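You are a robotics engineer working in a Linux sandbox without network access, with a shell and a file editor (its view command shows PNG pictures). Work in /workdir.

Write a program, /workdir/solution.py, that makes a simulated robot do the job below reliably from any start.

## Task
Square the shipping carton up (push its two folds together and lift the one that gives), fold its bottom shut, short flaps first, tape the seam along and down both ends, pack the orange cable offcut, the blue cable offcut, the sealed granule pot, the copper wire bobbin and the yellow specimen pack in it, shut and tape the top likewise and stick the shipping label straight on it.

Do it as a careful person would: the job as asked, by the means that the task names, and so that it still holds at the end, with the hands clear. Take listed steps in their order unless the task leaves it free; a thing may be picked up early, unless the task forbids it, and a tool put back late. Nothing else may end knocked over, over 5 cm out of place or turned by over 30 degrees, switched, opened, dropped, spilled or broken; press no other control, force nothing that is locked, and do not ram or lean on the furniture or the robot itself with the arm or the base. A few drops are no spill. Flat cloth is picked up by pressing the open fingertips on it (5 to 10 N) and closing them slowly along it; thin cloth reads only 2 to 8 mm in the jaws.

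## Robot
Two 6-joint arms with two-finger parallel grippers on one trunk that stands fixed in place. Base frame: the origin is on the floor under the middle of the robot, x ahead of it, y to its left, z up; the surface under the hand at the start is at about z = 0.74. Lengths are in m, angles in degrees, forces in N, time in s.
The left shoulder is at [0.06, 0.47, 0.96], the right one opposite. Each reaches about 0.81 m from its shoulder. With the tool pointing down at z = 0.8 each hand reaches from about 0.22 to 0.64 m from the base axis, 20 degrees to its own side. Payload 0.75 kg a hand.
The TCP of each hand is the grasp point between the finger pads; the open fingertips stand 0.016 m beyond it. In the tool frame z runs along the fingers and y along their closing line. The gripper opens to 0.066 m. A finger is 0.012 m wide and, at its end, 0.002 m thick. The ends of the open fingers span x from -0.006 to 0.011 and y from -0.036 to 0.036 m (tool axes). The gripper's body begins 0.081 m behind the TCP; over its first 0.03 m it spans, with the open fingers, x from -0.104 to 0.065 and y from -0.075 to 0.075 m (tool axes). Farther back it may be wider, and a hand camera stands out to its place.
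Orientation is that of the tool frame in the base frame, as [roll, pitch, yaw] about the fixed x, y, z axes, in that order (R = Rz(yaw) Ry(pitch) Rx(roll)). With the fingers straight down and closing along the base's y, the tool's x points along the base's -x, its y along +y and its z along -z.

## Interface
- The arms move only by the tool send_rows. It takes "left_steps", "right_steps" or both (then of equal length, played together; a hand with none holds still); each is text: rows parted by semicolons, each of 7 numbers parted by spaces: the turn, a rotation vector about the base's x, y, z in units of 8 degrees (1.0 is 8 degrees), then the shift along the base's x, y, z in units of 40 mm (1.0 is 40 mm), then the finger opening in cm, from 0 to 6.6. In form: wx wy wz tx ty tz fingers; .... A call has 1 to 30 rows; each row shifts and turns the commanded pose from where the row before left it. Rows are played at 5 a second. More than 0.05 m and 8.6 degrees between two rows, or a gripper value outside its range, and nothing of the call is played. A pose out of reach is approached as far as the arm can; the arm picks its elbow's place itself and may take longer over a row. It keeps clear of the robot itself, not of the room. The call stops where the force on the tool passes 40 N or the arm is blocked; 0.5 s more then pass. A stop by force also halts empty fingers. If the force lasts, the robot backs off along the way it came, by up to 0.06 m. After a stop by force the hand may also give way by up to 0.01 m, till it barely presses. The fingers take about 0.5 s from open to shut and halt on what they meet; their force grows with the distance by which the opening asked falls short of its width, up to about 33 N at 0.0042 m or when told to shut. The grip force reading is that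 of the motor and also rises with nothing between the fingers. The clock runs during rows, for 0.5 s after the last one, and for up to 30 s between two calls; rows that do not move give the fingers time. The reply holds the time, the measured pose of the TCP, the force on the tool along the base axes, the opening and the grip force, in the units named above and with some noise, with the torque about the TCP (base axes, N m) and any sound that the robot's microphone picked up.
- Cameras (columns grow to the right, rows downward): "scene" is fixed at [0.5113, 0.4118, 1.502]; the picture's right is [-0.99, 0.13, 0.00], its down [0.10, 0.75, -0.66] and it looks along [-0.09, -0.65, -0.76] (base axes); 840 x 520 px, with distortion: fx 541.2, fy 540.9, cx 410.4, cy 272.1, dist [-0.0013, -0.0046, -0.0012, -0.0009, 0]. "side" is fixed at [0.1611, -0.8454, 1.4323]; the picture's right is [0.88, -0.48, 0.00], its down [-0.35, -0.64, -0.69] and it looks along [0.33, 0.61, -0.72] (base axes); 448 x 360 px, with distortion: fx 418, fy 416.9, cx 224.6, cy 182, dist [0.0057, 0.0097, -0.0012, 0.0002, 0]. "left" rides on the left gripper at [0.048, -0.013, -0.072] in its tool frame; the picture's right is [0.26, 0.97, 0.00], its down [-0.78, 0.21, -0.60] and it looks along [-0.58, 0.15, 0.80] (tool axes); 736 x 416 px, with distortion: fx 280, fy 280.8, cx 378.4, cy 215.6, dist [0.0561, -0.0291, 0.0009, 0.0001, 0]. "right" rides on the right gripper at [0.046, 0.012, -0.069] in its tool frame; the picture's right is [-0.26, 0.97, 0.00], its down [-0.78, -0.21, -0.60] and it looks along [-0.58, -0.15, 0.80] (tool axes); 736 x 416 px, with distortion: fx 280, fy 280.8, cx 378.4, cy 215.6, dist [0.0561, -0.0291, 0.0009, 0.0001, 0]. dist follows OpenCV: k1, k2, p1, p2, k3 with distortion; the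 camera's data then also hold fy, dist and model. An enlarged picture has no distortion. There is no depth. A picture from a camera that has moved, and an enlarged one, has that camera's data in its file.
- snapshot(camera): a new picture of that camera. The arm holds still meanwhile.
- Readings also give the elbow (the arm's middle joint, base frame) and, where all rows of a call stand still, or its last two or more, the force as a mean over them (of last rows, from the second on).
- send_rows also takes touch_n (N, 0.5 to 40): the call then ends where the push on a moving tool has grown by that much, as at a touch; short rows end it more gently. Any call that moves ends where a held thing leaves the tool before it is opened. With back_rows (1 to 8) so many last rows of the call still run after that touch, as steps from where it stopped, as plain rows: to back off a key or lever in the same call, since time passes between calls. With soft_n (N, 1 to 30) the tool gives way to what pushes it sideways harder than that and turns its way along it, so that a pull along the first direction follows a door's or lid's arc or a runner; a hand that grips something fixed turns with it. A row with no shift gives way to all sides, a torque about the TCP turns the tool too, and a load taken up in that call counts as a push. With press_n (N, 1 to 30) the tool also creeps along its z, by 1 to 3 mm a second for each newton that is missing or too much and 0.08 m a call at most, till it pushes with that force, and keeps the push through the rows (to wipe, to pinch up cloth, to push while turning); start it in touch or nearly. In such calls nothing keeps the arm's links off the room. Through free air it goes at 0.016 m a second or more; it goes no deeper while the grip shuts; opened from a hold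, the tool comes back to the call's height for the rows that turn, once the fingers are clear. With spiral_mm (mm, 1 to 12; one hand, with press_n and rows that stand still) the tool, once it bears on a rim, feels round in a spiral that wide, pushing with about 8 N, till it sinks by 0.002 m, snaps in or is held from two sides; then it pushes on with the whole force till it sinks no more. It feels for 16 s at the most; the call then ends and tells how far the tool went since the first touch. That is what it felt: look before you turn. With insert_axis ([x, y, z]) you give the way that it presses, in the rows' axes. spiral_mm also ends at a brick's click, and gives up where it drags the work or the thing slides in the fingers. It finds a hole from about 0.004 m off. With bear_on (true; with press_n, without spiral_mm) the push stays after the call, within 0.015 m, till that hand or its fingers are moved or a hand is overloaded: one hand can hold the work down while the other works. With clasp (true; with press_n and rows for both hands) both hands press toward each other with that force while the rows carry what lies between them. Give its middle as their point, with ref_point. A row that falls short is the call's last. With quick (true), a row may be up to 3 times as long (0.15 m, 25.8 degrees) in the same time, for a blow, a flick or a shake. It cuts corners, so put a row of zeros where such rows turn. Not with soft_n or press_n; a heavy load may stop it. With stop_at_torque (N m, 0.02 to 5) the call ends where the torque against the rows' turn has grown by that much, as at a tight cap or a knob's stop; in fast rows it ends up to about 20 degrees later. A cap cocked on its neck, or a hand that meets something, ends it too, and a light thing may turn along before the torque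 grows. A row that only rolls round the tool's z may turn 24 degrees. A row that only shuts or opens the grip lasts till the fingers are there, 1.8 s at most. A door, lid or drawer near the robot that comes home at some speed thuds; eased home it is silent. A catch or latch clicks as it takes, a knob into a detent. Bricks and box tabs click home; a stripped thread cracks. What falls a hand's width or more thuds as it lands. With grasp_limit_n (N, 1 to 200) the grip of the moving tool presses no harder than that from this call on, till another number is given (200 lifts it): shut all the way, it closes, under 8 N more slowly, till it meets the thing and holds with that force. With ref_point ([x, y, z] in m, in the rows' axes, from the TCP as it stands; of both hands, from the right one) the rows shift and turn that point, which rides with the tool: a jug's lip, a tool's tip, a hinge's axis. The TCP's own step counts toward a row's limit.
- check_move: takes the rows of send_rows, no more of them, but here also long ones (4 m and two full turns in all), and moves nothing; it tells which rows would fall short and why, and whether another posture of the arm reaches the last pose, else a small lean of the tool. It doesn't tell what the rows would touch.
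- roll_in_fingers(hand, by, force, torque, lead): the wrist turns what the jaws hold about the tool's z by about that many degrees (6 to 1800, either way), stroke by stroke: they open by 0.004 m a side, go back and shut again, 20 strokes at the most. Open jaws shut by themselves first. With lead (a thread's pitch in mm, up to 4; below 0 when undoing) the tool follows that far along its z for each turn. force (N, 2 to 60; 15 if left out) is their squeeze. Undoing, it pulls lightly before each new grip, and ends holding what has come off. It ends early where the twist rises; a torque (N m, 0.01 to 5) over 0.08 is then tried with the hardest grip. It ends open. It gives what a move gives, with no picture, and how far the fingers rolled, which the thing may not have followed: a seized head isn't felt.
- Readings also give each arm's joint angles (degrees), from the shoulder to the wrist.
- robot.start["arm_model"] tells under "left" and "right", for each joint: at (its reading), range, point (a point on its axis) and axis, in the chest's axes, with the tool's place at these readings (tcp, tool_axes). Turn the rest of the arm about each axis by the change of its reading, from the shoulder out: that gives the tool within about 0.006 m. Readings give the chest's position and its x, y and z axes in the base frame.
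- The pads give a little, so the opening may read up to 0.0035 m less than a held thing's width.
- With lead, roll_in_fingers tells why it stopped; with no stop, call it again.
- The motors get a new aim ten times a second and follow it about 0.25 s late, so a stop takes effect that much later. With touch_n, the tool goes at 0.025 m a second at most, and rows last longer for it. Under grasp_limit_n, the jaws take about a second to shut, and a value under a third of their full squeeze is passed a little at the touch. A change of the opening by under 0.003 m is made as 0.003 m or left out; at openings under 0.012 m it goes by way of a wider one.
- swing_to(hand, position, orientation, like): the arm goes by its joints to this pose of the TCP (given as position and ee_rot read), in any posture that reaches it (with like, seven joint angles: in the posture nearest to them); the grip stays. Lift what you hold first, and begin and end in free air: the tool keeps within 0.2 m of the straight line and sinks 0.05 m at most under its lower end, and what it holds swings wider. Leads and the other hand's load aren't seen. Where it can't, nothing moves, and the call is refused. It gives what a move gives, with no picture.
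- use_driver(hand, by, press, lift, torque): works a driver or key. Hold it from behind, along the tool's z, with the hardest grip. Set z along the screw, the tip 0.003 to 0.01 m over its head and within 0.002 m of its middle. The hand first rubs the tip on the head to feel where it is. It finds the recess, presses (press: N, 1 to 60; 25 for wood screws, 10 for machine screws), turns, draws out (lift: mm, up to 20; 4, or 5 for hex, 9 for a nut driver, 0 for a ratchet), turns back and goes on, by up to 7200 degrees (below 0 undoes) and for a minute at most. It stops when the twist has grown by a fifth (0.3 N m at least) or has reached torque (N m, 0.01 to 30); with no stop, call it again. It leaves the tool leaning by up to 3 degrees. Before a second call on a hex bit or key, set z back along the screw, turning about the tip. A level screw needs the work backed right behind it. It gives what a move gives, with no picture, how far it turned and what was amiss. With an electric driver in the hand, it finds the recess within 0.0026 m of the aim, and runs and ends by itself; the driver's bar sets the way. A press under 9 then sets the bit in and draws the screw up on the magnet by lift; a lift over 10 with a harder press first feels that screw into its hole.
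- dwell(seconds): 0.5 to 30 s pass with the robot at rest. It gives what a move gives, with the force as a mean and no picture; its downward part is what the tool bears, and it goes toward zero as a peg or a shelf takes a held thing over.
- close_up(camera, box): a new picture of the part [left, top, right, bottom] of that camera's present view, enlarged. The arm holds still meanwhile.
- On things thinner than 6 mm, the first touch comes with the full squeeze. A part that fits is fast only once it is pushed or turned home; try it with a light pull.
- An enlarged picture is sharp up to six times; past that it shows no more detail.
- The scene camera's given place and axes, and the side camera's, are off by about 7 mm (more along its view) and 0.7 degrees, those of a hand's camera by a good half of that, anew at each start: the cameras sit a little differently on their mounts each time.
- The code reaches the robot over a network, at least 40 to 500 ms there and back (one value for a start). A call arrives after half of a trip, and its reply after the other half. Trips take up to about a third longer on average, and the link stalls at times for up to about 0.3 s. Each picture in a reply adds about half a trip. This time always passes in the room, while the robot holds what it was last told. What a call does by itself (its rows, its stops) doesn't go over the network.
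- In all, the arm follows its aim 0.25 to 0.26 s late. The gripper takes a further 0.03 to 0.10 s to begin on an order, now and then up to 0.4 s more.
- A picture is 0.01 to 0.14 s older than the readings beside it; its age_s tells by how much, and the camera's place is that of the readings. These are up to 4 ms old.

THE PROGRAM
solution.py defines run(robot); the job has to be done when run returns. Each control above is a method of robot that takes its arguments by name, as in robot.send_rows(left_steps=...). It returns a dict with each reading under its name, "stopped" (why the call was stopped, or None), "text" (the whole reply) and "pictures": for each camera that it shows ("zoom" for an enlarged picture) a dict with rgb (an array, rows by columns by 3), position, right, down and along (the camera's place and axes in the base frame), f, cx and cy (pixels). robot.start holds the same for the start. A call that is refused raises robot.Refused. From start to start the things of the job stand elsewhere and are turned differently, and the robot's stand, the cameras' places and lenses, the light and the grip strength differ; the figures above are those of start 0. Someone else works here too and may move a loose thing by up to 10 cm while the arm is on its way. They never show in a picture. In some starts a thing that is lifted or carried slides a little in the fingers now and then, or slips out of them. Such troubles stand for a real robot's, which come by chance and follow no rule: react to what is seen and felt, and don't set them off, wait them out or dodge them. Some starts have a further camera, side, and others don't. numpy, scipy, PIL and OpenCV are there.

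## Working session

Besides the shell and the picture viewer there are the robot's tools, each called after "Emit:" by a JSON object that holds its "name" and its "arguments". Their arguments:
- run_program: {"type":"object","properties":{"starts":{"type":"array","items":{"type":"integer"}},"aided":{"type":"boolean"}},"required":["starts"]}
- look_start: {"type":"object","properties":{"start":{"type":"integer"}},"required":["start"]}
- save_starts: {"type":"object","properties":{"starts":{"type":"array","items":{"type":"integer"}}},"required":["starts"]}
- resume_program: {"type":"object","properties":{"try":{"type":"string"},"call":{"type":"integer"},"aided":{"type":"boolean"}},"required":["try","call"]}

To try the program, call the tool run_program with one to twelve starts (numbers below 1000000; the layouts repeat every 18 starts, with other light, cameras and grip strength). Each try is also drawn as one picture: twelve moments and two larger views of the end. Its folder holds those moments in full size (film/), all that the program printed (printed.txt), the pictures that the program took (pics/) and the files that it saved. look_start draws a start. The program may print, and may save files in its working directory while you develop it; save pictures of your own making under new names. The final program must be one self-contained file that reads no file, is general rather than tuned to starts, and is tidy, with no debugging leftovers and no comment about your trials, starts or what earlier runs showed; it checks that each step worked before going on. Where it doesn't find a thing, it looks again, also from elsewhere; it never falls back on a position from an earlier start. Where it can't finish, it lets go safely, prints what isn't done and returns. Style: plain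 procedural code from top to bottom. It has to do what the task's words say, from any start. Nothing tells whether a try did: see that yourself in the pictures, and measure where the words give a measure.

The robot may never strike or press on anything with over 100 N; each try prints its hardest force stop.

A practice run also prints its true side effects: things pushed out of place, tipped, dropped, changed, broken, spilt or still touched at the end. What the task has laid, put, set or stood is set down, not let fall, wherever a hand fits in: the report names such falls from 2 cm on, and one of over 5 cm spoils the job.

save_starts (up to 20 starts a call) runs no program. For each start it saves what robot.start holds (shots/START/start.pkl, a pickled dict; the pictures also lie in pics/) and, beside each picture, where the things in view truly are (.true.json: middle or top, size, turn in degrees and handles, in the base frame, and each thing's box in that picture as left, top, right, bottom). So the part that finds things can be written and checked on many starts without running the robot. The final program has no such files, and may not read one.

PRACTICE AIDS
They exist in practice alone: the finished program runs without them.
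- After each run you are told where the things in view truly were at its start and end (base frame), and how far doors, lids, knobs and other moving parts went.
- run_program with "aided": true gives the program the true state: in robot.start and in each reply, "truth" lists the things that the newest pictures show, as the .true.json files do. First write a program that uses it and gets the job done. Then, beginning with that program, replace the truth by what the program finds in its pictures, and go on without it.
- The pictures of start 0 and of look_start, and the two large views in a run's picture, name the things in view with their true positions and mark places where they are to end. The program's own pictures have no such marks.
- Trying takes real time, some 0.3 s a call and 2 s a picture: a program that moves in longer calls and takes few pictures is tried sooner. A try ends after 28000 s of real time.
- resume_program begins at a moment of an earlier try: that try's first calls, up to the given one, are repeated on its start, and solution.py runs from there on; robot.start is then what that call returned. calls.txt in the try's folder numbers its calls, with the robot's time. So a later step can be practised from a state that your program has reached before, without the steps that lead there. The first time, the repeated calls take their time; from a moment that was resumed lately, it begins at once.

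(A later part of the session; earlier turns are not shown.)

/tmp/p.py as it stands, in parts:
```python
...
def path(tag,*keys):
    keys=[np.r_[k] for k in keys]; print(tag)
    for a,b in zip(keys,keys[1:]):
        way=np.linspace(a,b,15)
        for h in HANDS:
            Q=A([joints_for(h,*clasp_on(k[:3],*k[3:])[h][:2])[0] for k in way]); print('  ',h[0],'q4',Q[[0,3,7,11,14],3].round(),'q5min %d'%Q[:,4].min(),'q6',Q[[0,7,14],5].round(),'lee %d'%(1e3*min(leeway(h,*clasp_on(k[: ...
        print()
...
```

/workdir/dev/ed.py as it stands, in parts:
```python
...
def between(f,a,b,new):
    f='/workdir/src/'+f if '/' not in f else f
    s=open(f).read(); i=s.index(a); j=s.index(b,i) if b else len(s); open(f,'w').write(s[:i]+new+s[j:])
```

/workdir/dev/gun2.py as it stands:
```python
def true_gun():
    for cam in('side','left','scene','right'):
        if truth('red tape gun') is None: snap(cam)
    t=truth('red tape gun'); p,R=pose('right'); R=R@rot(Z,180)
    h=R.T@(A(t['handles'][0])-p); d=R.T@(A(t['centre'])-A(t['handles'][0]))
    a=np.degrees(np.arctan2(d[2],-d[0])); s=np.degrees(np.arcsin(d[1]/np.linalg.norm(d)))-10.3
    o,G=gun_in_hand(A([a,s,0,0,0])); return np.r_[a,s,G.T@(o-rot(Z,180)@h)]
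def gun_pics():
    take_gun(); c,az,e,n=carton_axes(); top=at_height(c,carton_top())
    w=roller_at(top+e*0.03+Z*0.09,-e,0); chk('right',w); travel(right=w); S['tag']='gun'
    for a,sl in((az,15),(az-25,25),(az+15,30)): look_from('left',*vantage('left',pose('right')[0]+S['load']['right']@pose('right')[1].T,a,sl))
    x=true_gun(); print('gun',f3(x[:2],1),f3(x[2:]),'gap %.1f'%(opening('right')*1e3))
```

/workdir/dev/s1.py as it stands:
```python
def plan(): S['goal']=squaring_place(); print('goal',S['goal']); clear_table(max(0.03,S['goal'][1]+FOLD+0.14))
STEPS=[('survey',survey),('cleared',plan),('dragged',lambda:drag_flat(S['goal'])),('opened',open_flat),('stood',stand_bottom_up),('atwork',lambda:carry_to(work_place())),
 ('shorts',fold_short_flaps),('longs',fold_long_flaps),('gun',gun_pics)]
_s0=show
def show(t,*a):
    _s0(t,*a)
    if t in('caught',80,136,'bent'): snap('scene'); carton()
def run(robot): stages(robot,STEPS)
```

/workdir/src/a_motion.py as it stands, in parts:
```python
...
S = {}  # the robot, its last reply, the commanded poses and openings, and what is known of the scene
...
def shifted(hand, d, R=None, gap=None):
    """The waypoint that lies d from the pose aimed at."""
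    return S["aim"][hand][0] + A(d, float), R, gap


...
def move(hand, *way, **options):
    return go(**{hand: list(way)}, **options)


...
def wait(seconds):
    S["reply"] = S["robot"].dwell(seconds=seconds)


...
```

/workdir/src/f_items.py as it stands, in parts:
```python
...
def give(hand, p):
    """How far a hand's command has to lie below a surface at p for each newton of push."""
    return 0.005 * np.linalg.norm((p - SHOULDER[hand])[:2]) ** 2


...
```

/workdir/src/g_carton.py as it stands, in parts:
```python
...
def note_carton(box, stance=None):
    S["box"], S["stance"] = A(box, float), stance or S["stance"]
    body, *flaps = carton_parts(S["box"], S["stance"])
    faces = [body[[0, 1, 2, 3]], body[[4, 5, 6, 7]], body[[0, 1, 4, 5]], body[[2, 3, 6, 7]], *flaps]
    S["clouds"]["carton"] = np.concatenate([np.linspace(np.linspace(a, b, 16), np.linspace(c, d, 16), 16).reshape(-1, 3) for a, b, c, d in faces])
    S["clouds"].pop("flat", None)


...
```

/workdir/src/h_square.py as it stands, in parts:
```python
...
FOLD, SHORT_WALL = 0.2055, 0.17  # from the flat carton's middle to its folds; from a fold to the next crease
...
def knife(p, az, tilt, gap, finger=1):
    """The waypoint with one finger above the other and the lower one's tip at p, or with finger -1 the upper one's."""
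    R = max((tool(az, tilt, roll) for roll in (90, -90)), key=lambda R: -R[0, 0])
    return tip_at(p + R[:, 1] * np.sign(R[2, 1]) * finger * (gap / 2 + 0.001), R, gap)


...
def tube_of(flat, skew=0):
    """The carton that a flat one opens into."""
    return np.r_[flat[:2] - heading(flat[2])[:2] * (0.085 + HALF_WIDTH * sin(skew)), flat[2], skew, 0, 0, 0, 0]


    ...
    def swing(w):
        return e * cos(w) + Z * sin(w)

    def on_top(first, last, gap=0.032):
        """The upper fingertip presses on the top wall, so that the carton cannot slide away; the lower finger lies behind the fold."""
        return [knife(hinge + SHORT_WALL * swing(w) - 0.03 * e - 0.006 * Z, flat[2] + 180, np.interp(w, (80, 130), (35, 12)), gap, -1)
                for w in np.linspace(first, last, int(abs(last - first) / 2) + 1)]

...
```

```bash
cd /workdir; cat src/c_things.py; cat b.sh dev/marks.sh dev/lg.sh; ls runs | tail -30
```

```text
# ---------------------------------------------------------------- calibration

ERROR_SPREAD = A([0.5, 0.5, 0.5, 2, 2, 2, 0.004, 0.004, 0.004, 0.002, 0.002, 0.006, 0.35, 0.35, 0.35])
FINGER_CORNERS = A([[0.0075, -0.033, 0.017], [0.0075, 0.033, 0.017]])


def flat_shape(x):
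    place = frame(*x[:3])
    panels = ((-0.2025, -0.0375, 0.1325, 0.0075, 0.0135), (-0.0325, 0.2025, 0.1365, 0.0135, 0.0135), (0.0375, 0.2025, 0.132, 0.003, 0.008),
              (-0.2025, 0.0325, 0.1345, 0.002, 0.002), (-0.2055, 0.2055, 0.049, 0.005, 0.012))
    return [("card", [place([(a, -t, za), (a, t, za), (b, t, zb), (b, -t, zb)]) for a, b, t, za, zb in panels])]


def finger_corners(views):
    """Where the corners of the open fingertips lie in a hand's pictures; they are what stays dark in all of them."""
    bright, (p, R) = np.max([view["bright"] for view in views], 0), views[0]["read"]
    found = []
    for corner in FINGER_CORNERS:
        at, beyond = project(views[0], p + A([corner, corner + A([1, -20 * corner[1], 1]) / 1000]) @ R.T, np.zeros(15))
        left, top = np.int32(at) - 50
        patch = bright[top:top + 100, left:left + 100]
        _, labels, stats, _ = cv2.connectedComponentsWithStats(np.uint8(patch < np.percentile(patch, [5, 70]).mean()))
        pixels = np.argwhere(labels == 1 + np.argmax(stats[1:, 4]))[:, ::-1] + [left, top]
        found.append(pixels[np.argmax(pixels @ (beyond - at))])
    return A(found)


def finger_mask(views):
    """The pixels that a hand's open fingers hide."""
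    dark = np.uint8(np.sort([view["bright"] for view in views], 0)[-2] < 0.5)
    return np.float32(cv2.dilate(cv2.morphologyEx(dark, cv2.MORPH_OPEN, np.ones((3, 3))), np.ones((9, 9))))


def calibrate(views, flat):
    """Find the errors of both arms and cameras, and the flat carton's pose, from pictures of it."""
    first = {h: next(view for view in views if view["camera"] == h) for h in HANDS}
    corners = {h: finger_corners([view for view in views if view["camera"] == h]) for h in HANDS}

    def errors(x):
        return {"left": x[3:18], "right": x[18:]}

    def corner_misses(x):
        on_hand = {h: np.r_[np.zeros(9), errors(x)[h][9:]] for h in HANDS}
        return np.ravel([project(first[h], first[h]["read"][0] + FINGER_CORNERS @ first[h]["read"][1].T, on_hand[h]) - corners[h] for h in HANDS]) / 2

    x, sd, agree = fit(views, flat_shape, np.r_[flat, np.zeros(30)], np.r_[0.05, 0.05, 10, ERROR_SPREAD, ERROR_SPREAD],
                      (45, 35, 25, 18, 12, 8, 5, 3), errors, corner_misses)
    return x[:3], errors(x), agree


# ---------------------------------------------------------------- finding things

ORANGE, BLUE, POT, BOBBIN, PACK = "orange cable offcut", "blue cable offcut", "sealed granule pot", "copper wire bobbin", "yellow specimen pack"
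# colour, length, width, height
ITEMS = {ORANGE: ("orange", 0.15, 0.028, 0.028), BLUE: ("blue", 0.15, 0.024, 0.024), POT: ("red", 0.044, 0.044, 0.04),
         BOBBIN: ("copper", 0.048, 0.048, 0.036), PACK: ("yellow", 0.084, 0.042, 0.028)}
TAGS = {BOBBIN: (0.0305, 0.0127), PACK: (0.07, 0.027)}  # the white tags on their tops
LABEL = (0.114, 0.076, TABLE + 0.075)
FEEDER = block((-0.026, 0.084), (-0.059, 0.059), (0, 0.075))
# the tape gun's own axes: from the middle of its handle, x toward the nose, y toward the roll, z along the roll's axis
GUN = "tape gun"
GUN_HEIGHT = TABLE + 0.029
HANDLE = block((-0.058, 0.07), (-0.0105, 0.0105), (-0.013, 0.013))
HUB = drum(0.0365, (0.027,), (0.13, 0.0265))
ROLL = drum(0.0535, (-0.025, 0.025), (0.13, 0.0265))
NOSE = block((0.17, 0.25), (-0.05, 0.02), (-0.029, 0.029))
ROLLER, ROLLER_RADIUS = A([0.234, -0.0335, 0]), 0.012


def plan_grid(x, y, z, cell):
    return np.mgrid[x[0]:x[1]:cell, y[0]:y[1]:cell, z:z + 1][..., 0].transpose(1, 2, 0)


def spread_out(views, grid, image):
    """The median over the views of an image of each, laid on the points of a grid; NaN where none sees it."""
    layers = []
    for view in views:
        pixels, (place, axes) = project(view, grid), placed(view)
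        seen = in_sight(view, pixels) & ((grid - place) @ axes[:, 2] > 0.04) & (place[2] - grid[..., 2] > 0.4 * np.linalg.norm(grid - place, axis=2))
        layers.append(np.ma.masked_array(sample(np.float32(image(view)), pixels), ~seen))
    return np.float32(np.ma.median(np.ma.stack(layers), 0).filled(np.nan))


def votes_for(views, colour, grid):
    """For each point of a grid: 1 where the views show the colour, -1 where they show another, 0 where none can tell."""
    return np.nan_to_num(2 * spread_out(views, grid, lambda view: likeness(view, colour)) - 1)


def best_place(votes, grid, pattern, azimuths):
    """Where a pattern of weighted rectangles (x from, x to, y from, y to, weight; later ones cover earlier ones) gathers most votes."""
    cell, best = grid[1, 0, 0] - grid[0, 0, 0], (-9,)
    half = int(np.abs(A(pattern)[:, :4]).max() * 1.42 / cell) + 1
    offsets = np.mgrid[-half:half + 1, -half:half + 1].transpose(1, 2, 0) * cell
    for az in azimuths:
        x, y = (offsets @ rot(Z, az)[:2, :2]).transpose(2, 0, 1)
        owner = np.max([(k + 1) * ((x >= a) & (x <= b) & (y >= c) & (y <= d)) for k, (a, b, c, d, _) in enumerate(pattern)], 0)
        kernel = (np.r_[0, A(pattern)[:, 4]] / np.maximum(1, np.bincount(owner.ravel(), minlength=len(pattern) + 1)))[owner]
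        scores = cv2.filter2D(votes, -1, np.float32(kernel), borderType=cv2.BORDER_CONSTANT)
        at = np.unravel_index(np.argmax(scores), scores.shape)
        best = max(best, (scores[at], *grid[at][:2], az))
    return A(best[1:]), best[0]


def patch(length, width, rim):
    return [(-length / 2 - rim, length / 2 + rim, -width / 2 - rim, width / 2 + rim, -0.3), (-length / 2, length / 2, -width / 2, width / 2, 0.7)]


def refine(views, shape, rough, least=12, share=0.5):
    """Fit a shape's place on the table from a rough one; None unless most of its outline agrees."""
    x, _, agree = fit(views, shape, rough, (0.015, 0.015, 10), (14, 8, 5, 3))
    return x if agree[:, 0].sum() >= max(least, share * agree[:, 1].sum()) else None


def find_flat(views):
    grid = plan_grid((0.1, 0.68), (-0.7, 0.2), TABLE + 0.008, 0.006)
    rough, score = best_place(votes_for(views, "card", grid), grid, patch(0.41, 0.27, 0.03), range(-135, -44, 3))
    return rough if score > 0.3 else None


def item_corners(name):
    _, length, width, height = ITEMS[name]
    if "cable" in name:
        return drum(width / 2, (-length / 2, length / 2))[:, ::-1] + Z * height / 2
    return drum(width / 2, (0, height)) if length == width else block((-length / 2, length / 2), (-width / 2, width / 2), (0, height))


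def item_shape(name):
    colour, _, _, height = ITEMS[name]
    parts = [(colour, drum(0.022, (0.03, 0.04)) if name == POT else item_corners(name))] * (name != BOBBIN)
    if name in TAGS:
        parts.append(("white", block(*A(TAGS[name])[:, None] * [-0.5, 0.5], (height,))))
    return lambda x: [(colour, [frame(*x)(corners)]) for colour, corners in parts]


def find_item(views, name, x_range, y_range):
    """An item's x, y and azimuth, or None."""
    colour, length, width, height = ITEMS[name]
    grid = plan_grid(x_range, y_range, TABLE + height * (0.5 if "cable" in name else 1), 0.003)
    if name in TAGS:
        votes, (length, width) = tag_votes(views, name, grid), TAGS[name]
    else:
        votes = cv2.morphologyEx(votes_for(views, colour, grid), cv2.MORPH_CLOSE, np.ones((9, 9) if name == POT else (1, 1)))
    if "label" in S["at"]:
        votes[(np.abs((grid - at_height(S["at"]["label"], 0)) @ rot(Z, S["at"]["label"][2]) - X * 0.015)[..., :2] < (0.075, 0.062)).all(2)] = -1
    for _ in range(4):
        rough, score = best_place(votes, grid, patch(length, width, 0.012), range(-90, 90, 180 if name == POT else 6))
        place = refine(views, item_shape(name), rough, least=8, share=0.7 if name == BOBBIN else 0.55) if score > 0.15 else None
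        if place is not None:
            return place
        votes[np.linalg.norm(grid[..., :2] - rough[:2], axis=2) < 0.025] = -1
    return None


def tag_votes(views, name, grid):
    """Votes for white, where the item's own colour lies near and no other item's right beside it."""
    votes = np.nan_to_num(np.clip(spread_out(views, grid, lambda view: 2 * above_table(view) - 1), -1, 1), nan=-0.5)
    own = np.max([votes_for([view], ITEMS[name][0], grid) for view in views], 0)
    other = np.max([votes_for(views, colour, grid) for colour in {"red", "yellow", "card"} - {ITEMS[name][0], name == PACK and "card"}], 0)
    return np.where((cv2.dilate(own, np.ones((25, 25))) > 0.3) & (cv2.dilate(other, np.ones((7, 7))) < 0.3), votes, np.float32(-1))


def above_table(view):
    """How much whiter than the table each pixel is."""
    return view["white"] - np.median(view["white"][(view["bright"] > 0.55) & (view["strength"] < 0.08)])


def label_shape(x):
    length, width, height = LABEL
    return [("white", [frame(*x, height)(block((-length / 2, length / 2), (-width / 2, width / 2), (0,)))]),
            ("dull", [frame(*x)(FEEDER)])]


def find_label(views):
    """The middle of the label on its feeder, and the azimuth from its free end to its far end."""
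    grid = plan_grid((0.3, 0.75), (-0.25, 0.35), LABEL[2], 0.003)
    votes = np.nan_to_num(np.clip(spread_out(views, grid, lambda view: view["white"] + 0.5), -1, 1))
    rough, score = best_place(votes, grid, [(-0.024, 0.082, -0.057, 0.057, -0.5), (-0.055, 0.057, -0.038, 0.038, 0.5)], range(-45, 46, 3))
    return refine(views, label_shape, rough) if score > 0.3 else None


def gun_shape(x):
    place = frame(*x, GUN_HEIGHT)
    return [("red", [place(HANDLE)]), ("red", [place(HUB)])]


def find_gun(views):
    grid = plan_grid((0.15, 0.8), (-0.9, -0.3), TABLE + 0.048, 0.004)
    pattern = [(-0.07, 0.08, -0.03, 0.03, -0.2), (-0.058, 0.07, -0.011, 0.011, 0.4), (0.1, 0.16, -0.004, 0.056, 0.4)]
    rough, score = best_place(votes_for(views, "red", grid), grid, pattern, range(-60, 61, 3))
    return refine(views, gun_shape, rough) if score > 0.3 else None


def filled(corners, cell=0.012):
    """Points all over an upright convex thing, from its corners."""
    hull = np.float32(corners[cv2.convexHull(np.float32(corners[:, :2]), returnPoints=False)[:, 0], :2])
    low, high = corners.min(0), corners.max(0)
    rim = np.concatenate([np.linspace(a, b, int(np.linalg.norm(b - a) / cell) + 1, endpoint=False) for a, b in zip(hull, np.roll(hull, -1, 0))])
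    inner = [p for p in plan_grid((low[0], high[0]), (low[1], high[1]), 0, cell).reshape(-1, 3)[:, :2] if cv2.pointPolygonTest(hull, tuple(p), False) > 0]
    sides = [np.c_[rim, np.full(len(rim), z)] for z in np.linspace(high[2], low[2], int((high[2] - low[2]) / cell) + 1, endpoint=False)]
    return np.concatenate([*sides, np.c_[np.reshape(inner, (-1, 2)), np.full(len(inner), high[2])]])


def find_table(views):
    """The x of the table's near edge, the y of its left edge, and the leaflet's foot (x, y, azimuth) or None."""
    grid = plan_grid((0.15, 0.72), (-0.8, 0.62), TABLE, 0.004)
    level = spread_out(views, grid, above_table)
    warm = spread_out(views, grid, lambda view: np.log((view["rgb"][..., 0] + 0.04) / (view["rgb"][..., 1] + 0.04)))
    bare = (np.abs(level) < 0.7) & (np.abs(warm - np.nanmedian(warm[40:90])) < 0.03)
    rows, columns = bare[:, 25:260].mean(1), bare[40:].mean(0)
    near = grid[max(k for k in range(45) if k < 5 or rows[k - 3:k].max() < 0.15), 0, 0]
    left = grid[0, min(k for k in range(250, len(columns)) if k > len(columns) - 4 or columns[k:k + 3].max() < 0.15), 1]
    paper = np.float32(np.where(bare, -1, np.nan_to_num(warm) > 0.025))
    leaflet, score = best_place(paper[75:, 25:240], grid[75:, 25:240], [(-0.025, 0, -0.2, 0.2, -0.5), (0.001, 0.05, -0.2, 0.2, 0.5)], range(-21, 22, 3))
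    return near, left, leaflet if score > 0.55 else None
#!/bin/bash
# build an experiment: b.sh files...
cd /workdir; cat src/[a-z]_*.py src/dev.py "$@" > solution.py; python3 -m py_compile solution.py
#!/bin/bash
# marks.sh run-dir...: call numbers of the marks
for d in "$@"; do python3 - "$d" <<'P'
import sys,re,glob
d=glob.glob('/workdir/runs/'+sys.argv[1]+'*')[0]
calls=[l for l in open(d+'/calls.txt') if 'dwell' in l]
o=[]
for l in open(d+'/log.txt'):
    if l.startswith('MARK'):
        t=float(l.split()[-1]); c=min(calls,key=lambda c:min(abs(float(x)-t) for x in re.findall(r'[\d.]+',c)[1:2])); o.append(l.split()[1]+'='+re.findall(r'\d+',c)[0])
print(d.split('/')[-1],*o)
P
done
#!/bin/bash
for d in "$@"; do for f in /workdir/runs/$d*/log.txt; do echo "== $(basename $(dirname $f))"; sed -n "/${FROM:-.}/,\$p" $f | tr '\n' '~' | sed 's/~   T/ T/g; s/  */ /g' | tr '~' '\n' | cut -c1-${W:-220}; done; done
045_start18
045_start19
045_start25
045_start27
045_start28
045_start31
046_start14
047_start18
047_start21
047_start31
048_start18
048_start21
048_start31
049_start18
049_start31
050_start18
050_start25
050_start31
051_start18
051_start25
051_start31
052_start18
053_start31
054_start25
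055_start31
056_start25
057_start18
058_start25
059_start18
060_start25
```

```bash
cd /workdir; dev/lg.sh 060 058 056 054; ls runs/060_start25 runs/060_start25/pics runs/060_start25/film
```

```text
== 060_start25
resumed 051_start25 0.0004 dragged
 push l(380 -95 739) e(5 4 2) F(-9 21 11) r(366 -507 743) e(2 -10 1) F(5 -16 -1)
 82 r(376 -362 907) e(6 -1 7) F(0 -2 3)
 caught r(364 -480 793) e(0 1 0) F(3 -1 4) T C(380 -216 742) yaw-92 W=21
 80 r(372 -350 903) e(3 -3 4) F(-3 -5 2) T C(382 -217 743) yaw-91 W=81
 136 r(374 -201 852) e(1 -3 -3) F(-6 -6 1) T C(380 -136 742) yaw-88 W=26
 90 r(370 -320 902) e(2 -2 -1) F(8 2 -1)
FAILED opened the carton was not found
== 058_start25
resumed 051_start25 0.0004 dragged
 push l(380 -95 739) e(5 4 2) F(-9 21 11) r(366 -507 743) e(2 -10 1) F(4 -16 -1) T C(380 -213 742) yaw-92 W=2
 82 r(375 -361 906) e(5 -1 7) F(-1 -2 2) T C(381 -216 743) yaw-92 W=84
 over r(368 -404 877) e(1 0 -1) F(2 -2 4) T C(380 -216 742) yaw-92 W=29
 caught r(364 -481 785) e(0 0 1) F(-6 4 5) T C(380 -217 742) yaw-92 W=10
 80 r(369 -350 897) e(1 -1 -2) F(-1 -1 -5) T C(380 -217 742) yaw-92 W=10
 136 r(373 -202 852) e(1 -2 -4) F(-6 -6 0) T C(380 -217 742) yaw-92 W=10
 90 r(370 -322 900) e(1 -2 -2) F(8 2 -2) T C(380 -217 742) yaw-92 W=10
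FAILED the carton was not found
== 056_start25
resumed 051_start25 0.0004 dragged
 push l(380 -96 739) e(5 4 2) F(-9 22 11) r(365 -507 743) e(2 -10 1) F(6 -16 -2) T C(380 -214 742) yaw-93 W=2
 74 r(373 -386 901) e(4 -3 6) F(3 -7 9) T C(381 -215 743) yaw-93 W=75
 fork r(370 -357 915) e(2 -3 0) F(1 -2 4) T C(380 -216 753) yaw-93 W=84
 80 r(372 -353 902) e(4 0 4) F(-4 -3 2) T C(380 -216 743) yaw-93 W=90
 136 r(372 -206 853) e(0 -2 -3) F(-7 -6 1) T C(383 -157 742) yaw-92 W=29
 90 r(370 -325 901) e(2 -1 -2) F(9 2 -2) T C(383 -157 742) yaw-92 W=29
== 054_start25
resumed 051_start25 0.0004 dragged
 push l(380 -95 739) e(5 4 3) F(-10 22 11) r(365 -507 743) e(2 -10 1) F(6 -17 -4)
 (0, 1) r(365 -507 747) e(0 -7 -1) F(-2 -6 -6) T W=2
 (1, 10) r(366 -497 799) e(1 -8 0) F(6 -12 -4) T W=21
 (10, 24) r(369 -449 867) e(2 -7 4) F(5 -11 4) T W=50
 (24, 39) r(374 -367 905) e(4 -2 7) F(-1 -4 4) T C(382 -215 743) yaw-93 W=82
 (0, 8) r(374 -320 901) e(3 -1 1) F(-3 -1 3) T W=23
runs/060_start25:
calls.txt
film
film.png
log.txt
looks.pkl
pics
printed.txt
solution.py

runs/060_start25/film:
00_200s.png
01_215s.png
02_229s.png
03_229s.png
04_235s.png
05_242s.png
06_251s.png
07_277s.png
08_293s.png
09_293s.png
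10_299s.png
11_299s.png

runs/060_start25/pics:
154_scene.json
154_scene.png
157_scene.json
157_scene.png
160_scene.json
160_scene.png
166_left.json
166_left.png
167_right.json
167_right.png
170_left.json
170_left.png
171_right.json
171_right.png
173_left.json
173_left.png
174_right.json
174_right.png
175_scene.json
175_scene.png
```

View /workdir/runs/060_start25/pics/157_scene.png

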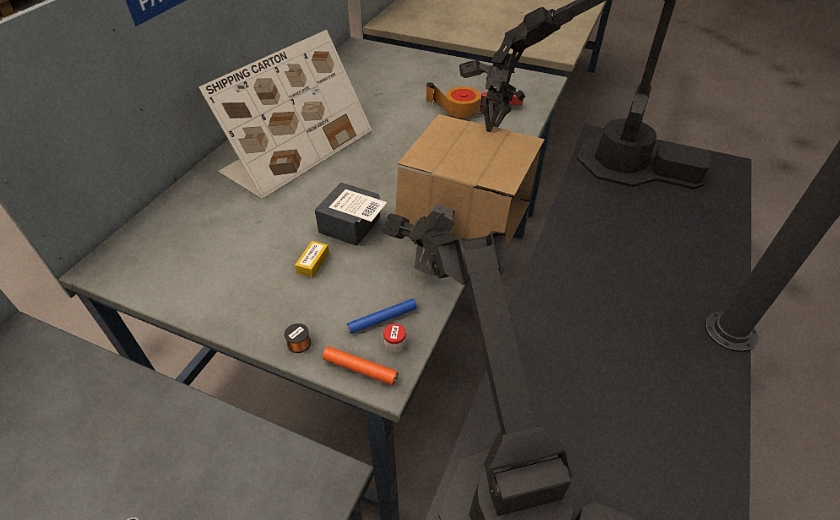

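View /workdir/runs/060_start25/film.png

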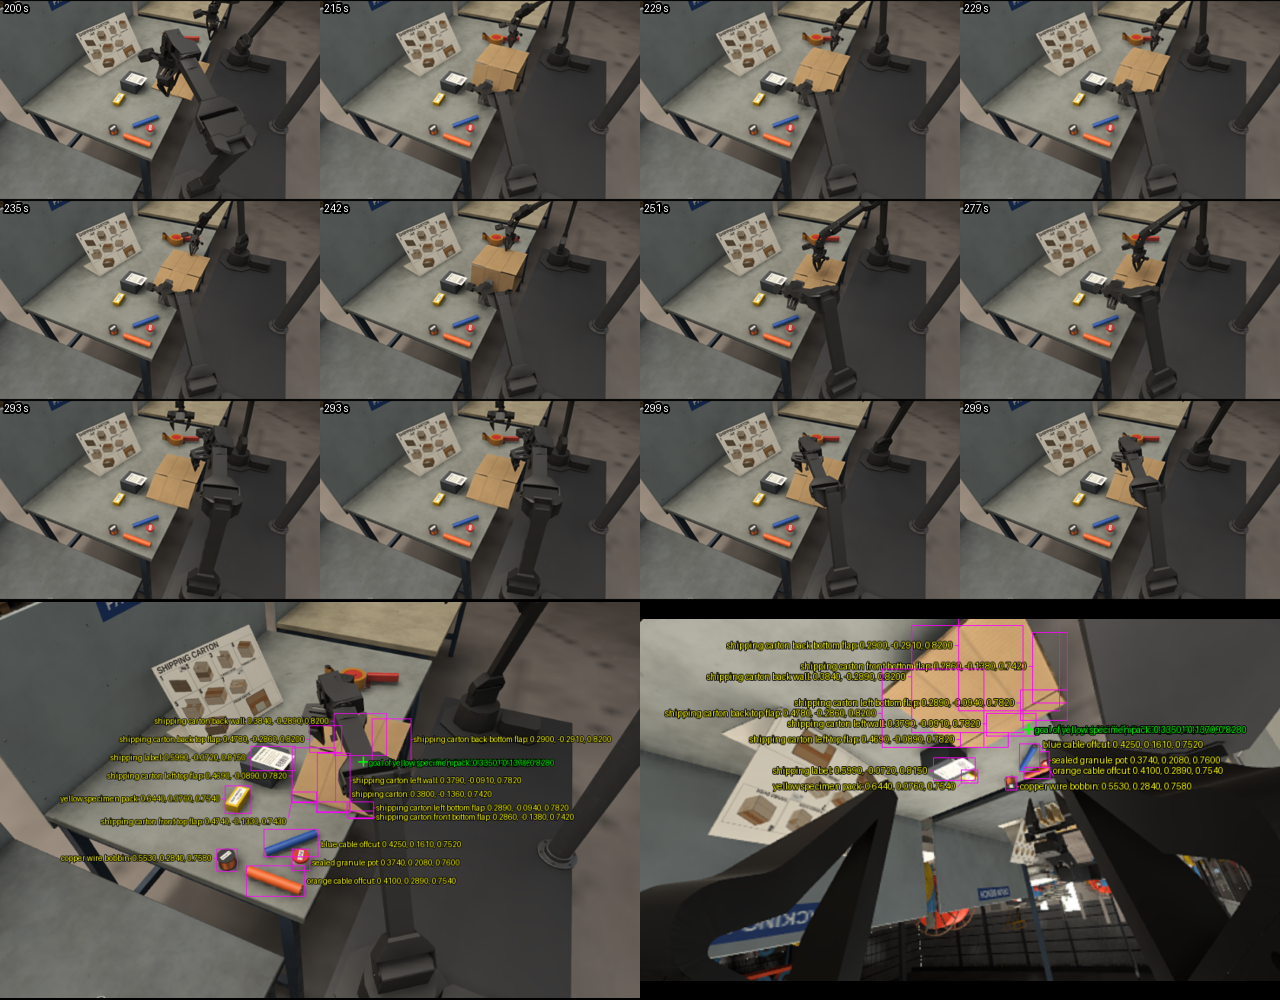

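```bash
cd /workdir; cat dev/ed.py; python3 - <<'E'
import sys; sys.path.insert(0,'dev')
from ed import *
between('src/h_square.py','    def on_top(first, last, gap=0.032):','    note_carton(tube_of(flat), "lying")','''    def on_top(first, last, depth):
        """The upper fingertip presses on the top wall, so that the carton cannot slide away; the lower finger lies behind the fold."""
        return [knife(hinge + SHORT_WALL * swing(w) - 0.024 * e - depth * Z, flat[2] + 180, np.interp(w, (84, 130), (35, 12)), 0.032, -1)
                for w in np.linspace(first, last, int(abs(last - first) / 2) + 1)]

    move("right", *[(start + SHORT_WALL * (swing(w) - swing(2)) - 0.006 * swing(w),) for w in range(4, 75, 2)]); show(74,'right')
    p, R = S["aim"]["right"]
    move("right", *[(p + R[:, 1] * np.sign(R[2, 1]) * (gap - 0.013) / 2, R, gap) for gap in (0.019, 0.025, 0.032)], hold=2); show('fork','right')
    depth = 0.004 + 15 * give("right", hinge)
    move("right", *on_top(84, 84, depth), step=0.004, hold=2); show(80,'right')
    move("left", shifted("left", -e * 0.06 + Z * 0.03), shifted("left", -e * 0.14 + Z * 0.1), step=0.025); show('gone','right')
    move("right", *on_top(84, 136, depth)); show(136,'right')
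    wait(25)
    move("right", *on_top(136, 90, 0.006)); show(90,'right')
    move("right", shifted("right", Z * 0.04 + e * 0.03), step=0.006)
''')
E
sed -i "s/if t in('caught',80,136,'bent')/if t in(74,'fork','gone',80,136,'bent')/" dev/s1.py; ./b.sh dev/gun2.py dev/s1.py; sed -n '/^def open_flat/,/^# ---/p' src/h_square.py | tail -12
```

```text
def sub(f,a,b):
    f='/workdir/src/'+f if '/' not in f else f
    s=open(f).read(); assert s.count(a)==1,(f,s.count(a),a); open(f,'w').write(s.replace(a,b))
def between(f,a,b,new):
    f='/workdir/src/'+f if '/' not in f else f
    s=open(f).read(); i=s.index(a); j=s.index(b,i) if b else len(s); open(f,'w').write(s[:i]+new+s[j:])
    depth = 0.004 + 15 * give("right", hinge)
    move("right", *on_top(84, 84, depth), step=0.004, hold=2); show(80,'right')
    move("left", shifted("left", -e * 0.06 + Z * 0.03), shifted("left", -e * 0.14 + Z * 0.1), step=0.025); show('gone','right')
    move("right", *on_top(84, 136, depth)); show(136,'right')
    wait(25)
    move("right", *on_top(136, 90, 0.006)); show(90,'right')
    move("right", shifted("right", Z * 0.04 + e * 0.03), step=0.006)
    note_carton(tube_of(flat), "lying")
    see_carton(loose=2)


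# ---------------------------------------------------------------- turning it over and moving it
```

Emit:
{"name": "resume_program", "arguments": {"try": "051_start25", "call": 114, "aided": true}}

```text
start 25: the program ran to its end; ended at 453 s after 89 calls; force stops 0; side effects: ship gun is still touched; picture: runs/061_start25/film.png
truly, at the start (base frame, m): shipping carton middle [0.439, -0.29, 0.742], turned -89.0 degrees; orange cable offcut middle [0.369, 0.113, 0.754], turned -89.0 degrees; shipping carton inside top [0.395, -0.291, 0.828], turned -89.0 degrees; blue cable offcut middle [0.449, -0.012, 0.752], turned -10.0 degrees; sealed granule pot middle [0.495, 0.064, 0.76], turned 109.0 degrees; copper wire bobbin middle [0.409, -0.092, 0.758], turned 73.0 degrees; yellow specimen pack middle [0.644, 0.076, 0.754], turned 4.0 degrees; shipping label middle [0.599, -0.072, 0.815], turned -92.0 degrees; spindle tube middle [0.55, 0.7, 0.788], turned -90.0 degrees; drum stave middle [0.511, 0.783, 0.792], turned 180.0 degrees; shipping carton left bottom flap middle [0.349, -0.256, 0.749], turned to 0.0 degrees (shut 90.0, open 0.0); drum stave middle [0.553, 0.783, 0.792], turned 180.0 degrees; shipping carton front bottom flap middle [0.345, -0.291, 0.742], turned to 0.0 degrees (shut 90.0, open 0.0); shipping carton left wall middle [0.439, -0.255, 0.749], turned to 2.0 degrees (shut 90.0, open 0.0); drum stave middle [0.595, 0.783, 0.792], turned 180.0 degrees; shipping carton left top flap middle [0.529, -0.254, 0.749], turned to 0.0 degrees (shut 90.0, open 0.0)
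truly, at the end (base frame, m): shipping carton middle [0.325, -0.223, 0.876], turned -45.0 degrees; orange cable offcut middle [0.41, 0.289, 0.754], turned 1.0 degrees; shipping carton inside top [0.387, -0.162, 0.921], turned -45.0 degrees; blue cable offcut middle [0.425, 0.161, 0.752], turned 50.0 degrees; sealed granule pot middle [0.374, 0.208, 0.76], turned 106.0 degrees; copper wire bobbin middle [0.553, 0.284, 0.758], turned 73.0 degrees; yellow specimen pack middle [0.644, 0.076, 0.754], turned 4.0 degrees; shipping label middle [0.599, -0.072, 0.815], turned -92.0 degrees; red tape gun middle [0.452, -0.229, 1.156], turned -160.0 degrees; shipping carton back bottom flap middle [0.427, -0.128, 0.954], turned to 52.3 degrees (shut 90.0, open 0.0); shipping carton front bottom flap middle [0.35, -0.199, 0.953], turned to 52.4 degrees (shut 90.0, open 0.0); shipping carton right bottom flap middle [0.444, -0.219, 0.924], turned to 88.4 degrees (shut 90.0, open 0.0); shipping carton left bottom flap middle [0.332, -0.108, 0.924], turned to 88.4 degrees (shut 90.0, open 0.0); shipping carton left wall middle [0.303, -0.077, 0.876], turned to 88.7 degrees (shut 90.0, open 0.0); shipping carton right wall middle [0.474, -0.25, 0.876], turned to 88.7 degrees (shut 90.0, open 0.0); shipping carton back wall middle [0.451, -0.104, 0.876], turned to 91.3 degrees (shut 90.0, open 0.0)
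truly, parts that move: shipping carton left bottom flap turns from 90 (shut) to 0 (open) degrees: 0 at the start, -28.7 to 144 on the way, 88.4 at the end; shipping carton front bottom flap turns from 90 (shut) to 0 (open) degrees: 0 at the start, 0 to 90.3 on the way, 52.4 at the end; shipping carton left wall turns from 90 (shut) to 0 (open) degrees: 2 at the start, 2 to 135 on the way, 88.7 at the end; shipping carton left top flap turns from 90 (shut) to 0 (open) degrees: 0 at the start, 0 to 0 on the way, -0 at the end; shipping carton back bottom flap turns from 90 (shut) to 0 (open) degrees: 0 at the start, 0 to 90.3 on the way, 52.3 at the end; shipping carton back wall turns from 90 (shut) to 0 (open) degrees: 178 at the start, 45 to 178 on the way, 91.3 at the end; shipping carton back top flap turns from 90 (shut) to 0 (open) degrees: 0 at the start, 0 to 1.3 on the way, 0.6 at the end; shipping carton front top flap turns from 90 (shut) to 0 (open) degrees: 0 at the start, -0.6 to 0.7 on the way, -0.6 at the end
```

```bash
cd /workdir; dev/lg.sh 061; dev/marks.sh 061; ls runs/061_start25/pics | grep png | tail -5
```

```text
== 061_start25
resumed 051_start25 0.0004 dragged
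 push l(380 -95 739) e(5 4 3) F(-9 22 11) r(365 -507 743) e(1 -10 1) F(6 -16 -5)
 74 r(372 -384 901) e(3 -2 6) F(1 -6 8) T C(381 -215 743) yaw-93 W=76
 fork r(370 -374 902) e(2 0 2) F(-3 -2 -4) T C(381 -216 744) yaw-93 W=81
 80 r(374 -348 902) e(6 -7 8) F(1 -16 23) T C(382 -217 743) yaw-93 W=91
 gone r(373 -340 901) e(5 1 7) F(5 -2 14) T C(382 -217 742) yaw-93 W=93
 136 r(378 -208 859) e(6 -4 10) F(-8 -13 19) T C(386 -193 742) yaw-93 W=135
 90 r(370 -324 903) e(1 0 1) F(7 2 1)
 BOX lying 375 -195 -92 1 1 0 -1 0 agree 0.66 T C(381 -200 742) yaw-92 W=92
MARK opened t= 271.4
 BOX bottom up 393 -168 -92 -5 1 0 0 1 agree 0.66 T C(310 -170 876) yaw-90 W=90
MARK stood t= 310.0
 gaps 2.4 2.7
 BOX bottom up 383 -162 -46 2 -12 -14 4 1 agree 0.75 T C(323 -224 876) yaw-45 W=89 lb=-14 rb=-15
MARK atwork t= 337.4
 bent l(333 -106 882) e(3 2 4) F(9 -16 2) r(430 -215 879) e(-6 2 1) F(-3 1 4) T C(324 -223 876) yaw-45 W=89 lb=144 rb=139
 BOX bottom up 384 -163 -45 2 90 90 1 2 agree 0.79 T C(324 -223 876) yaw-45 W=89 lb=88 rb=86
MARK shorts t= 385.1
 bent l(395 -149 933) e(-3 0 11) F(4 -6 12) r(370 -177 932) e(1 0 9) F(3 0 14) T C(327 -222 876) yaw-45 W=89 bb=90 fb=90 lb=90 rb=90
 BOX bottom up 385 -166 -46 3 90 91 54 56 agree 0.81 T C(325 -223 876) yaw-45 W=89 bb=52 fb=52 lb=88 rb=88
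MARK longs t= 409.2
 ik r D=0.521 32 -1 73 8 71 -12 
gun 51 -1 -4 -6 1 gap 21.8
MARK gun t= 452.9
061_start25 opened=136 stood=151 atwork=161 shorts=173 longs=184 gun=203
218_right.png
221_right.png
235_left.png
237_left.png
239_left.png
```

View /workdir/runs/061_start25/film.png

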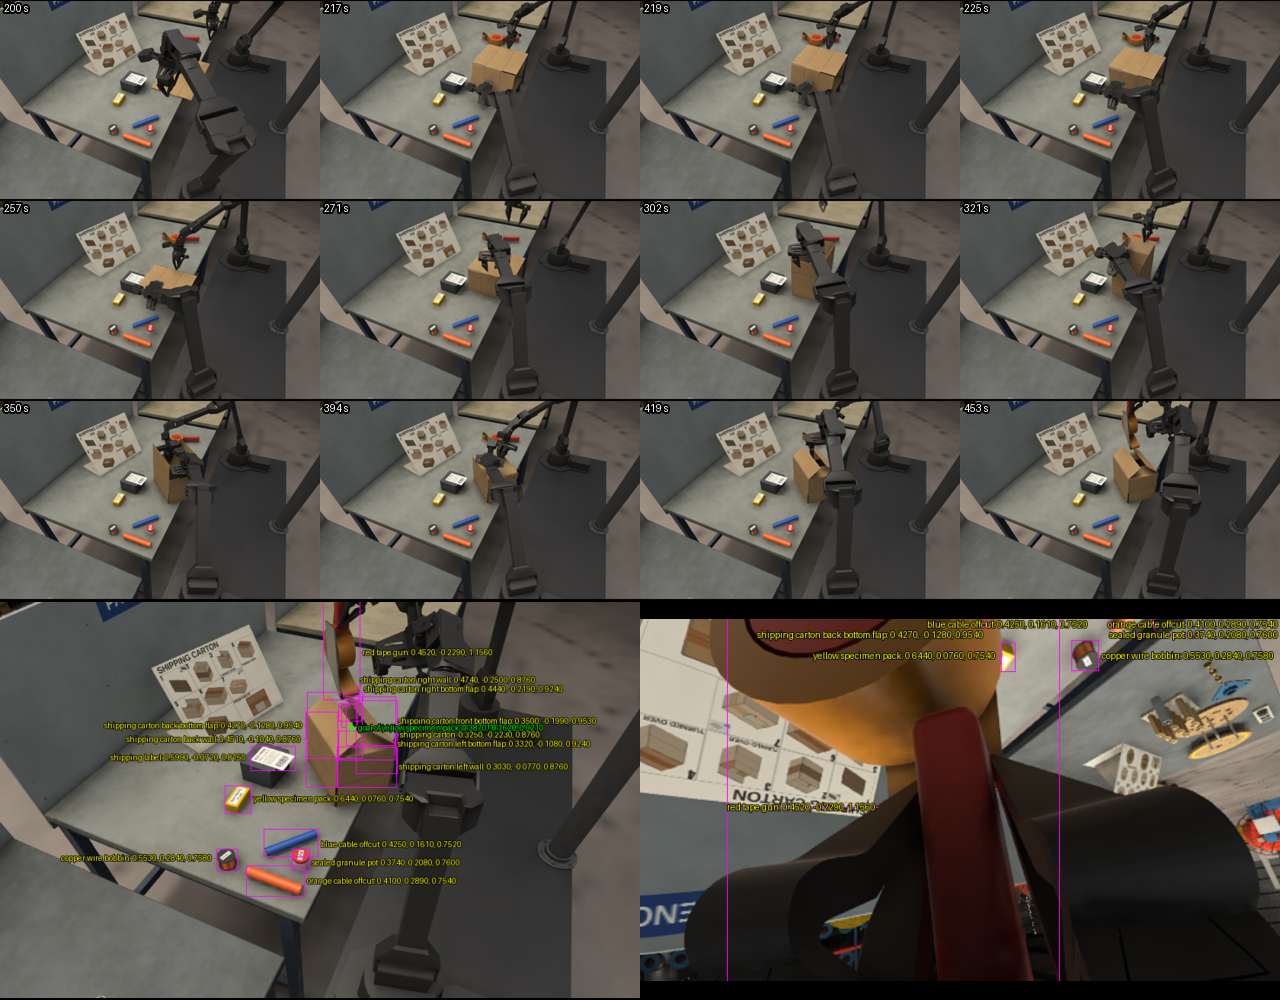

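```bash
cd /workdir; python3 -c "
import cv2,numpy as np
ims=[cv2.imread('runs/061_start25/pics/%d_left.png'%k) for k in (235,237,239)]
cv2.imwrite('/tmp/a.png',np.vstack(ims))"; cat dev/vt.py; cat dev/e28.py dev/e29.py dev/gun0.py dev/gun1.py
```

```text
# offline test bench for the vision code
import sys,pickle,glob,os,json,time; sys.path.insert(0,'/workdir')
import lib
for _f in sorted(glob.glob('/workdir/src/[a-y]_*.py')): exec(compile(open(_f).read(),_f,'exec'))
np.set_printoptions(precision=2,suppress=True,linewidth=200)
def reset(): S.clear(); S.update(error={h:np.zeros(15) for h in HANDS},grey={},fingers={},eye={},at={},clouds={},load={},packed=[])
def img(v): return np.clip(v['rgb']*160,0,255).astype(np.uint8)[:,:,::-1].copy()
def draw(v,shape,im=None,col=(0,255,0)):
    im=img(v) if im is None else im
    for colour,parts in shape:
        c=project(v,np.concatenate(parts)); i,j,t,p,n=outline(v,c,[len(q) for q in parts],2.5)
        for q in p: cv2.circle(im,tuple(np.int32(q*16)),16,col,-1,cv2.LINE_AA,4)
    return im
def topview(v,x0,x1,y0,y1,z,res):
    g=np.stack(np.meshgrid(np.arange(y1,y0,-res),np.arange(x1,x0,-res)),-1)[...,::-1]; P=np.concatenate([g,np.full(g.shape[:2]+(1,),z)],-1)
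    return cv2.remap(img(v),np.float32(project(v,P)),None,cv2.INTER_CUBIC)
def load44(s):
    reset(); d=f'/workdir/runs/044_start{s}'; T=[t for t in pickle.load(open(d+'/truth.pkl','rb')) if t['name']=='shipping carton'][0]; V=[]
    for f,(h,r,cam,sl) in zip([f for f in sorted(glob.glob(d+'/pics/*[t].png')) if '/000' not in f],pickle.load(open(d+'/rec.pkl','rb'))):
        S['reply']=r; V.append(view_of(h,lib.loadpic(f)))
    return V,T
def loadrun(d,tags=None):
    """views of a run, with the calibration they had (or the last one)"""
    reset(); d=glob.glob('/workdir/runs/'+d+'*')[0]; L=pickle.load(open(d+'/looks.pkl','rb')); V=[]
    fs=sorted([f for f in glob.glob(d+'/pics/*.png') if '/000' not in f and 'zoom' not in f],key=lambda s:int(os.path.basename(s).split('_')[0]))
    js=[(f,json.load(open(f[:-4]+'.json'))['position']) for f in fs]
    for l in L:
        k=[i for i,(f,p) in enumerate(js) if f.endswith(l['camera']+'.png') and np.abs(A(p)-l['at']).max()<2e-4]
        if not k: continue
        f=js.pop(k[0])[0]; S['reply']=l['reply']; S['grey'].update(l['grey']); S['error']=l['error']
        if tags and not any(t in l['tag'] for t in tags): continue
        v=view_of(l['camera'],lib.loadpic(f)); v.update(tag=l['tag'],truth={t['name']:t for t in l['reply'].get('truth',[])},extra=l['extra'],file=f,reply=l['reply']); V.append(v)
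    for h in HANDS:
        s=[v['bright'] for v in V if v['camera']==h and v['tag']=='survey']
        if s and 'finger_mask' in globals(): S['fingers'][h]=finger_mask([v for v in V if v['camera']==h and v['tag']=='survey'])
    return V
def run(robot):
    init(robot); snap('side')
    c,a=box(); top=at_height(c,0.929); e=heading(a); n=heading(a+90); tr=-e; P=lambda s,h:top+e*s+Z*h
    def roll(tag,s,h,phi,step=0.004,pic=None,**k):
        w=gunpose(P(s,h)+S.get('off',0),tr,phi); why=move('right',w,step=step,turn=2,hold=1,**k); print(tag,s,h,phi); where()
        if pic: zoomat(pic,P(0.0,-0.02),0.12)
    roll('tilt',0.15,-0.04,72)
    roll('wall',0.125,-0.04,74,step=0.002)
    roll('up',0.125,0.025,74); roll('clear',0.135,0.05,55); roll('over',0.115,0.05,0); mark('over')
    S['gun']=gunrel(); S['off']=S['off']*Z
    roll('land',0.112,-0.025,0); roll('top',0.04,-0.025,0,pic='side'); snap('left')
    move('left',shifted('left',Z*0.07),shifted('left',Z*0.10+n*0.16)); mark('half')
    roll('top2',-0.04,-0.025,0); roll('top3',-0.118,-0.025,-5,pic='side'); roll('lift',-0.125,0.03,-10); roll('turn',-0.145,0.02,-80); mark('turned')
    w=tip_at(P(-0.01,0.05),tool(-90,48),0); chk('left',w); fly(left=(w[0]+n*0.06,*w[1:])); move('left',w); move('left',tip_at(P(-0.01,-0.032),w[1]),step=0.005); show('hold','left'); snap('side'); S['gun']=gunrel(); mark('end')
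    roll('down',-0.145,-0.015,-82); roll('wall',-0.12,-0.015,-84,step=0.002); roll('wall',-0.12,-0.06,-84); snap('scene'); mark('walled')
    roll('tip',-0.13,-0.06,-35); roll('away',-0.18,0.0,-35); roll('away',-0.18,0.08,-20); snap('scene'); zoomat('scene',P(-0.1,-0.02),0.1)
def run(robot):
    init(robot); snap('side')
    c,a=box(); top=at_height(c,0.929); e=heading(a); n=heading(a+90); tr=-e; P=lambda s,h:top+e*s+Z*h
    def roll(tag,s,h,phi,step=0.004,pic=None,**k):
        w=gunpose(P(s,h)+S.get('off',0),tr,phi); why=move('right',w,step=step,turn=2,hold=1,**k); print(tag,s,h,phi); where()
    S['off']=Z*0.008
    roll('down',-0.142,0.0,-88); roll('wall',-0.122,0.01,-90,step=0.002); roll('wall',-0.122,-0.02,-90); roll('wall',-0.122,-0.05,-90); mark('walled')
    for f in(-70,-55,-45,-35,-25): roll('tip',-0.128,-0.05,f)
    roll('away',-0.18,0.0,-35); roll('away',-0.18,0.08,-20)
    move('right',shifted('right',Z*0.05-Y*0.3+X*0.1),step=0.02)
    move('left',shifted('left',Z*0.12)); fly(left=(P(-0.24,0.08),tool(a,15),0.066)); move('left',(P(-0.24,0.02),)); snap('left')
def gunrel():
    """gun frame in the tool frame (from truth)"""
    t=truth('red tape gun'); p,R=meas('right')
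    h=R.T@(A(t['handles'][0])-p); d=R.T@(A(t['centre'])-A(t['handles'][0]))
    a=np.degrees(np.arctan2(d[2],-d[0])); s=np.degrees(np.arcsin(d[1]/np.linalg.norm(d)))-10.3
    print('   G a=%.1f side=%.1f h'%(a,s),np.round(h*1000))
    G=Ry(a)@np.stack([[-1,0,0],[0,1,0],[0,0,-1.]],1)@Rz(s)
    return h,G
def others():
    for t in S.r.get('truth',[]):
        if 'tape' in t['name'] and 'gun' not in t['name']: print('   ',t)
ROLLER=A([0.235,-0.0335,0])
def gunpose(P,trav,phi):
    """tool pose with the roller's centre at P, travelling along trav, gun phi degrees from straight down"""
    h,G=S.mem['gun']; t=np.radians(phi)
    u=-Z*np.cos(t)+trav*np.sin(t); v=-trav*np.cos(t)-Z*np.sin(t)
    R=np.stack([u,v,np.cross(u,v)],1)@G.T
    return (A(P)-R@(h+G@ROLLER),R)
def say():
    t=S.r['text']; i=t.find('sound')
    if i>=0: print('   SOUND',t[i:i+100].split('\n')[0])
def pickgun(hc,yaw,a=15,du=0.035):
    u=Rz(yaw)[:,0]; R=tool(yaw,a); g=hc+u*du-Z*0.008
    go(right=[(g-R[:,2]*0.08,R,0.05)]); go(right=[(g,R)],step=0.01); show('at',['right'])
    go(right=[(None,None,0)],hold=4)
    go(right=[shift('right',Z*0.10,tool(yaw,35))],step=0.005,turn=1); go(right=[shift('right',Z*0.1)],step=0.01,hold=2); show('up',['right'])
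ROLLER=A([0.235,-0.0335,0])
def gunrel(quiet=False):
    for cam in('side','right','scene'):
        if truth('red tape gun') is None: snap(cam)
    t=truth('red tape gun'); p,R=pose('right'); R=R@rot(Z,180)
    h=R.T@(A(t['handles'][0])-p); d=R.T@(A(t['centre'])-A(t['handles'][0]))
    a=np.degrees(np.arctan2(d[2],-d[0])); s=np.degrees(np.arcsin(d[1]/np.linalg.norm(d)))-10.3
    G=rot(Y,a)@DOWN@rot(Z,s)
    if not quiet: print('   G a=%.1f side=%.1f h'%(a,s),f3(h))
    return rot(Z,180)@h,rot(Z,180)@G
def gunpose(P,trav,phi):
    h,G=S['gun']
    u=-Z*cos(phi)+trav*sin(phi); v=-trav*cos(phi)-Z*sin(phi)
    R=np.stack([u,v,np.cross(u,v)],1)@G.T
    return (A(P)-R@(h+G@ROLLER),R)
def pickgun(hc,yaw,a=25,du=0.052):
    u=heading(yaw); R=tool(yaw,a,180); g=hc+u*du-Z*0.008; chk('right',(g,R))
    fly(right=(g-R[:,2]*0.08,R,0.05)); snap('right'); move('right',(g+Z*0.012,R),step=0.01); settle('right',g+Z*0.012); touch('right',-Z*0.04); show('table','right'); move('right',shifted('right',Z*0.012),step=0.004)
    grip('right',0,hold=4)
    move('right',shifted('right',Z*0.10,tool(yaw,35,180)),step=0.005,turn=1); move('right',shifted('right',Z*0.1),step=0.01,hold=2); show('up','right')
def where(top=0.929):
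    h,G=gunrel(True); p,R=pose('right'); r=p+R@(h+G@ROLLER); c,a=box(); d=r-at_height(c,top); u=R@G[:,0]; w=R@G[:,2]
    print('      roller s=%.0f n=%.0f h=%.0f phi=%.0f lean=%.0f skew=%.0f a=%.0f | box'%(d@heading(a)*1e3,d@heading(a+90)*1e3,d[2]*1e3,np.degrees(np.arctan2(-u@heading(a),-u[2])),np.degrees(np.arcsin(w[2])),np.degrees(np.arcsin(w@heading(a))),np.degrees(np.arctan2(G[2,0],G[0,0]))),f3(c[:2]),'%.0f'%a,'| e',f3((p-S['aim']['right'][0])@rot(Z,a)),'F',f3(A(S['reply']['right_contact_force'])@rot(Z,a),1),'M',f3(A(S['reply']['right_moment'])@rot(Z,a),100),'gap %.1f'%(opening('right')*1e3))
```

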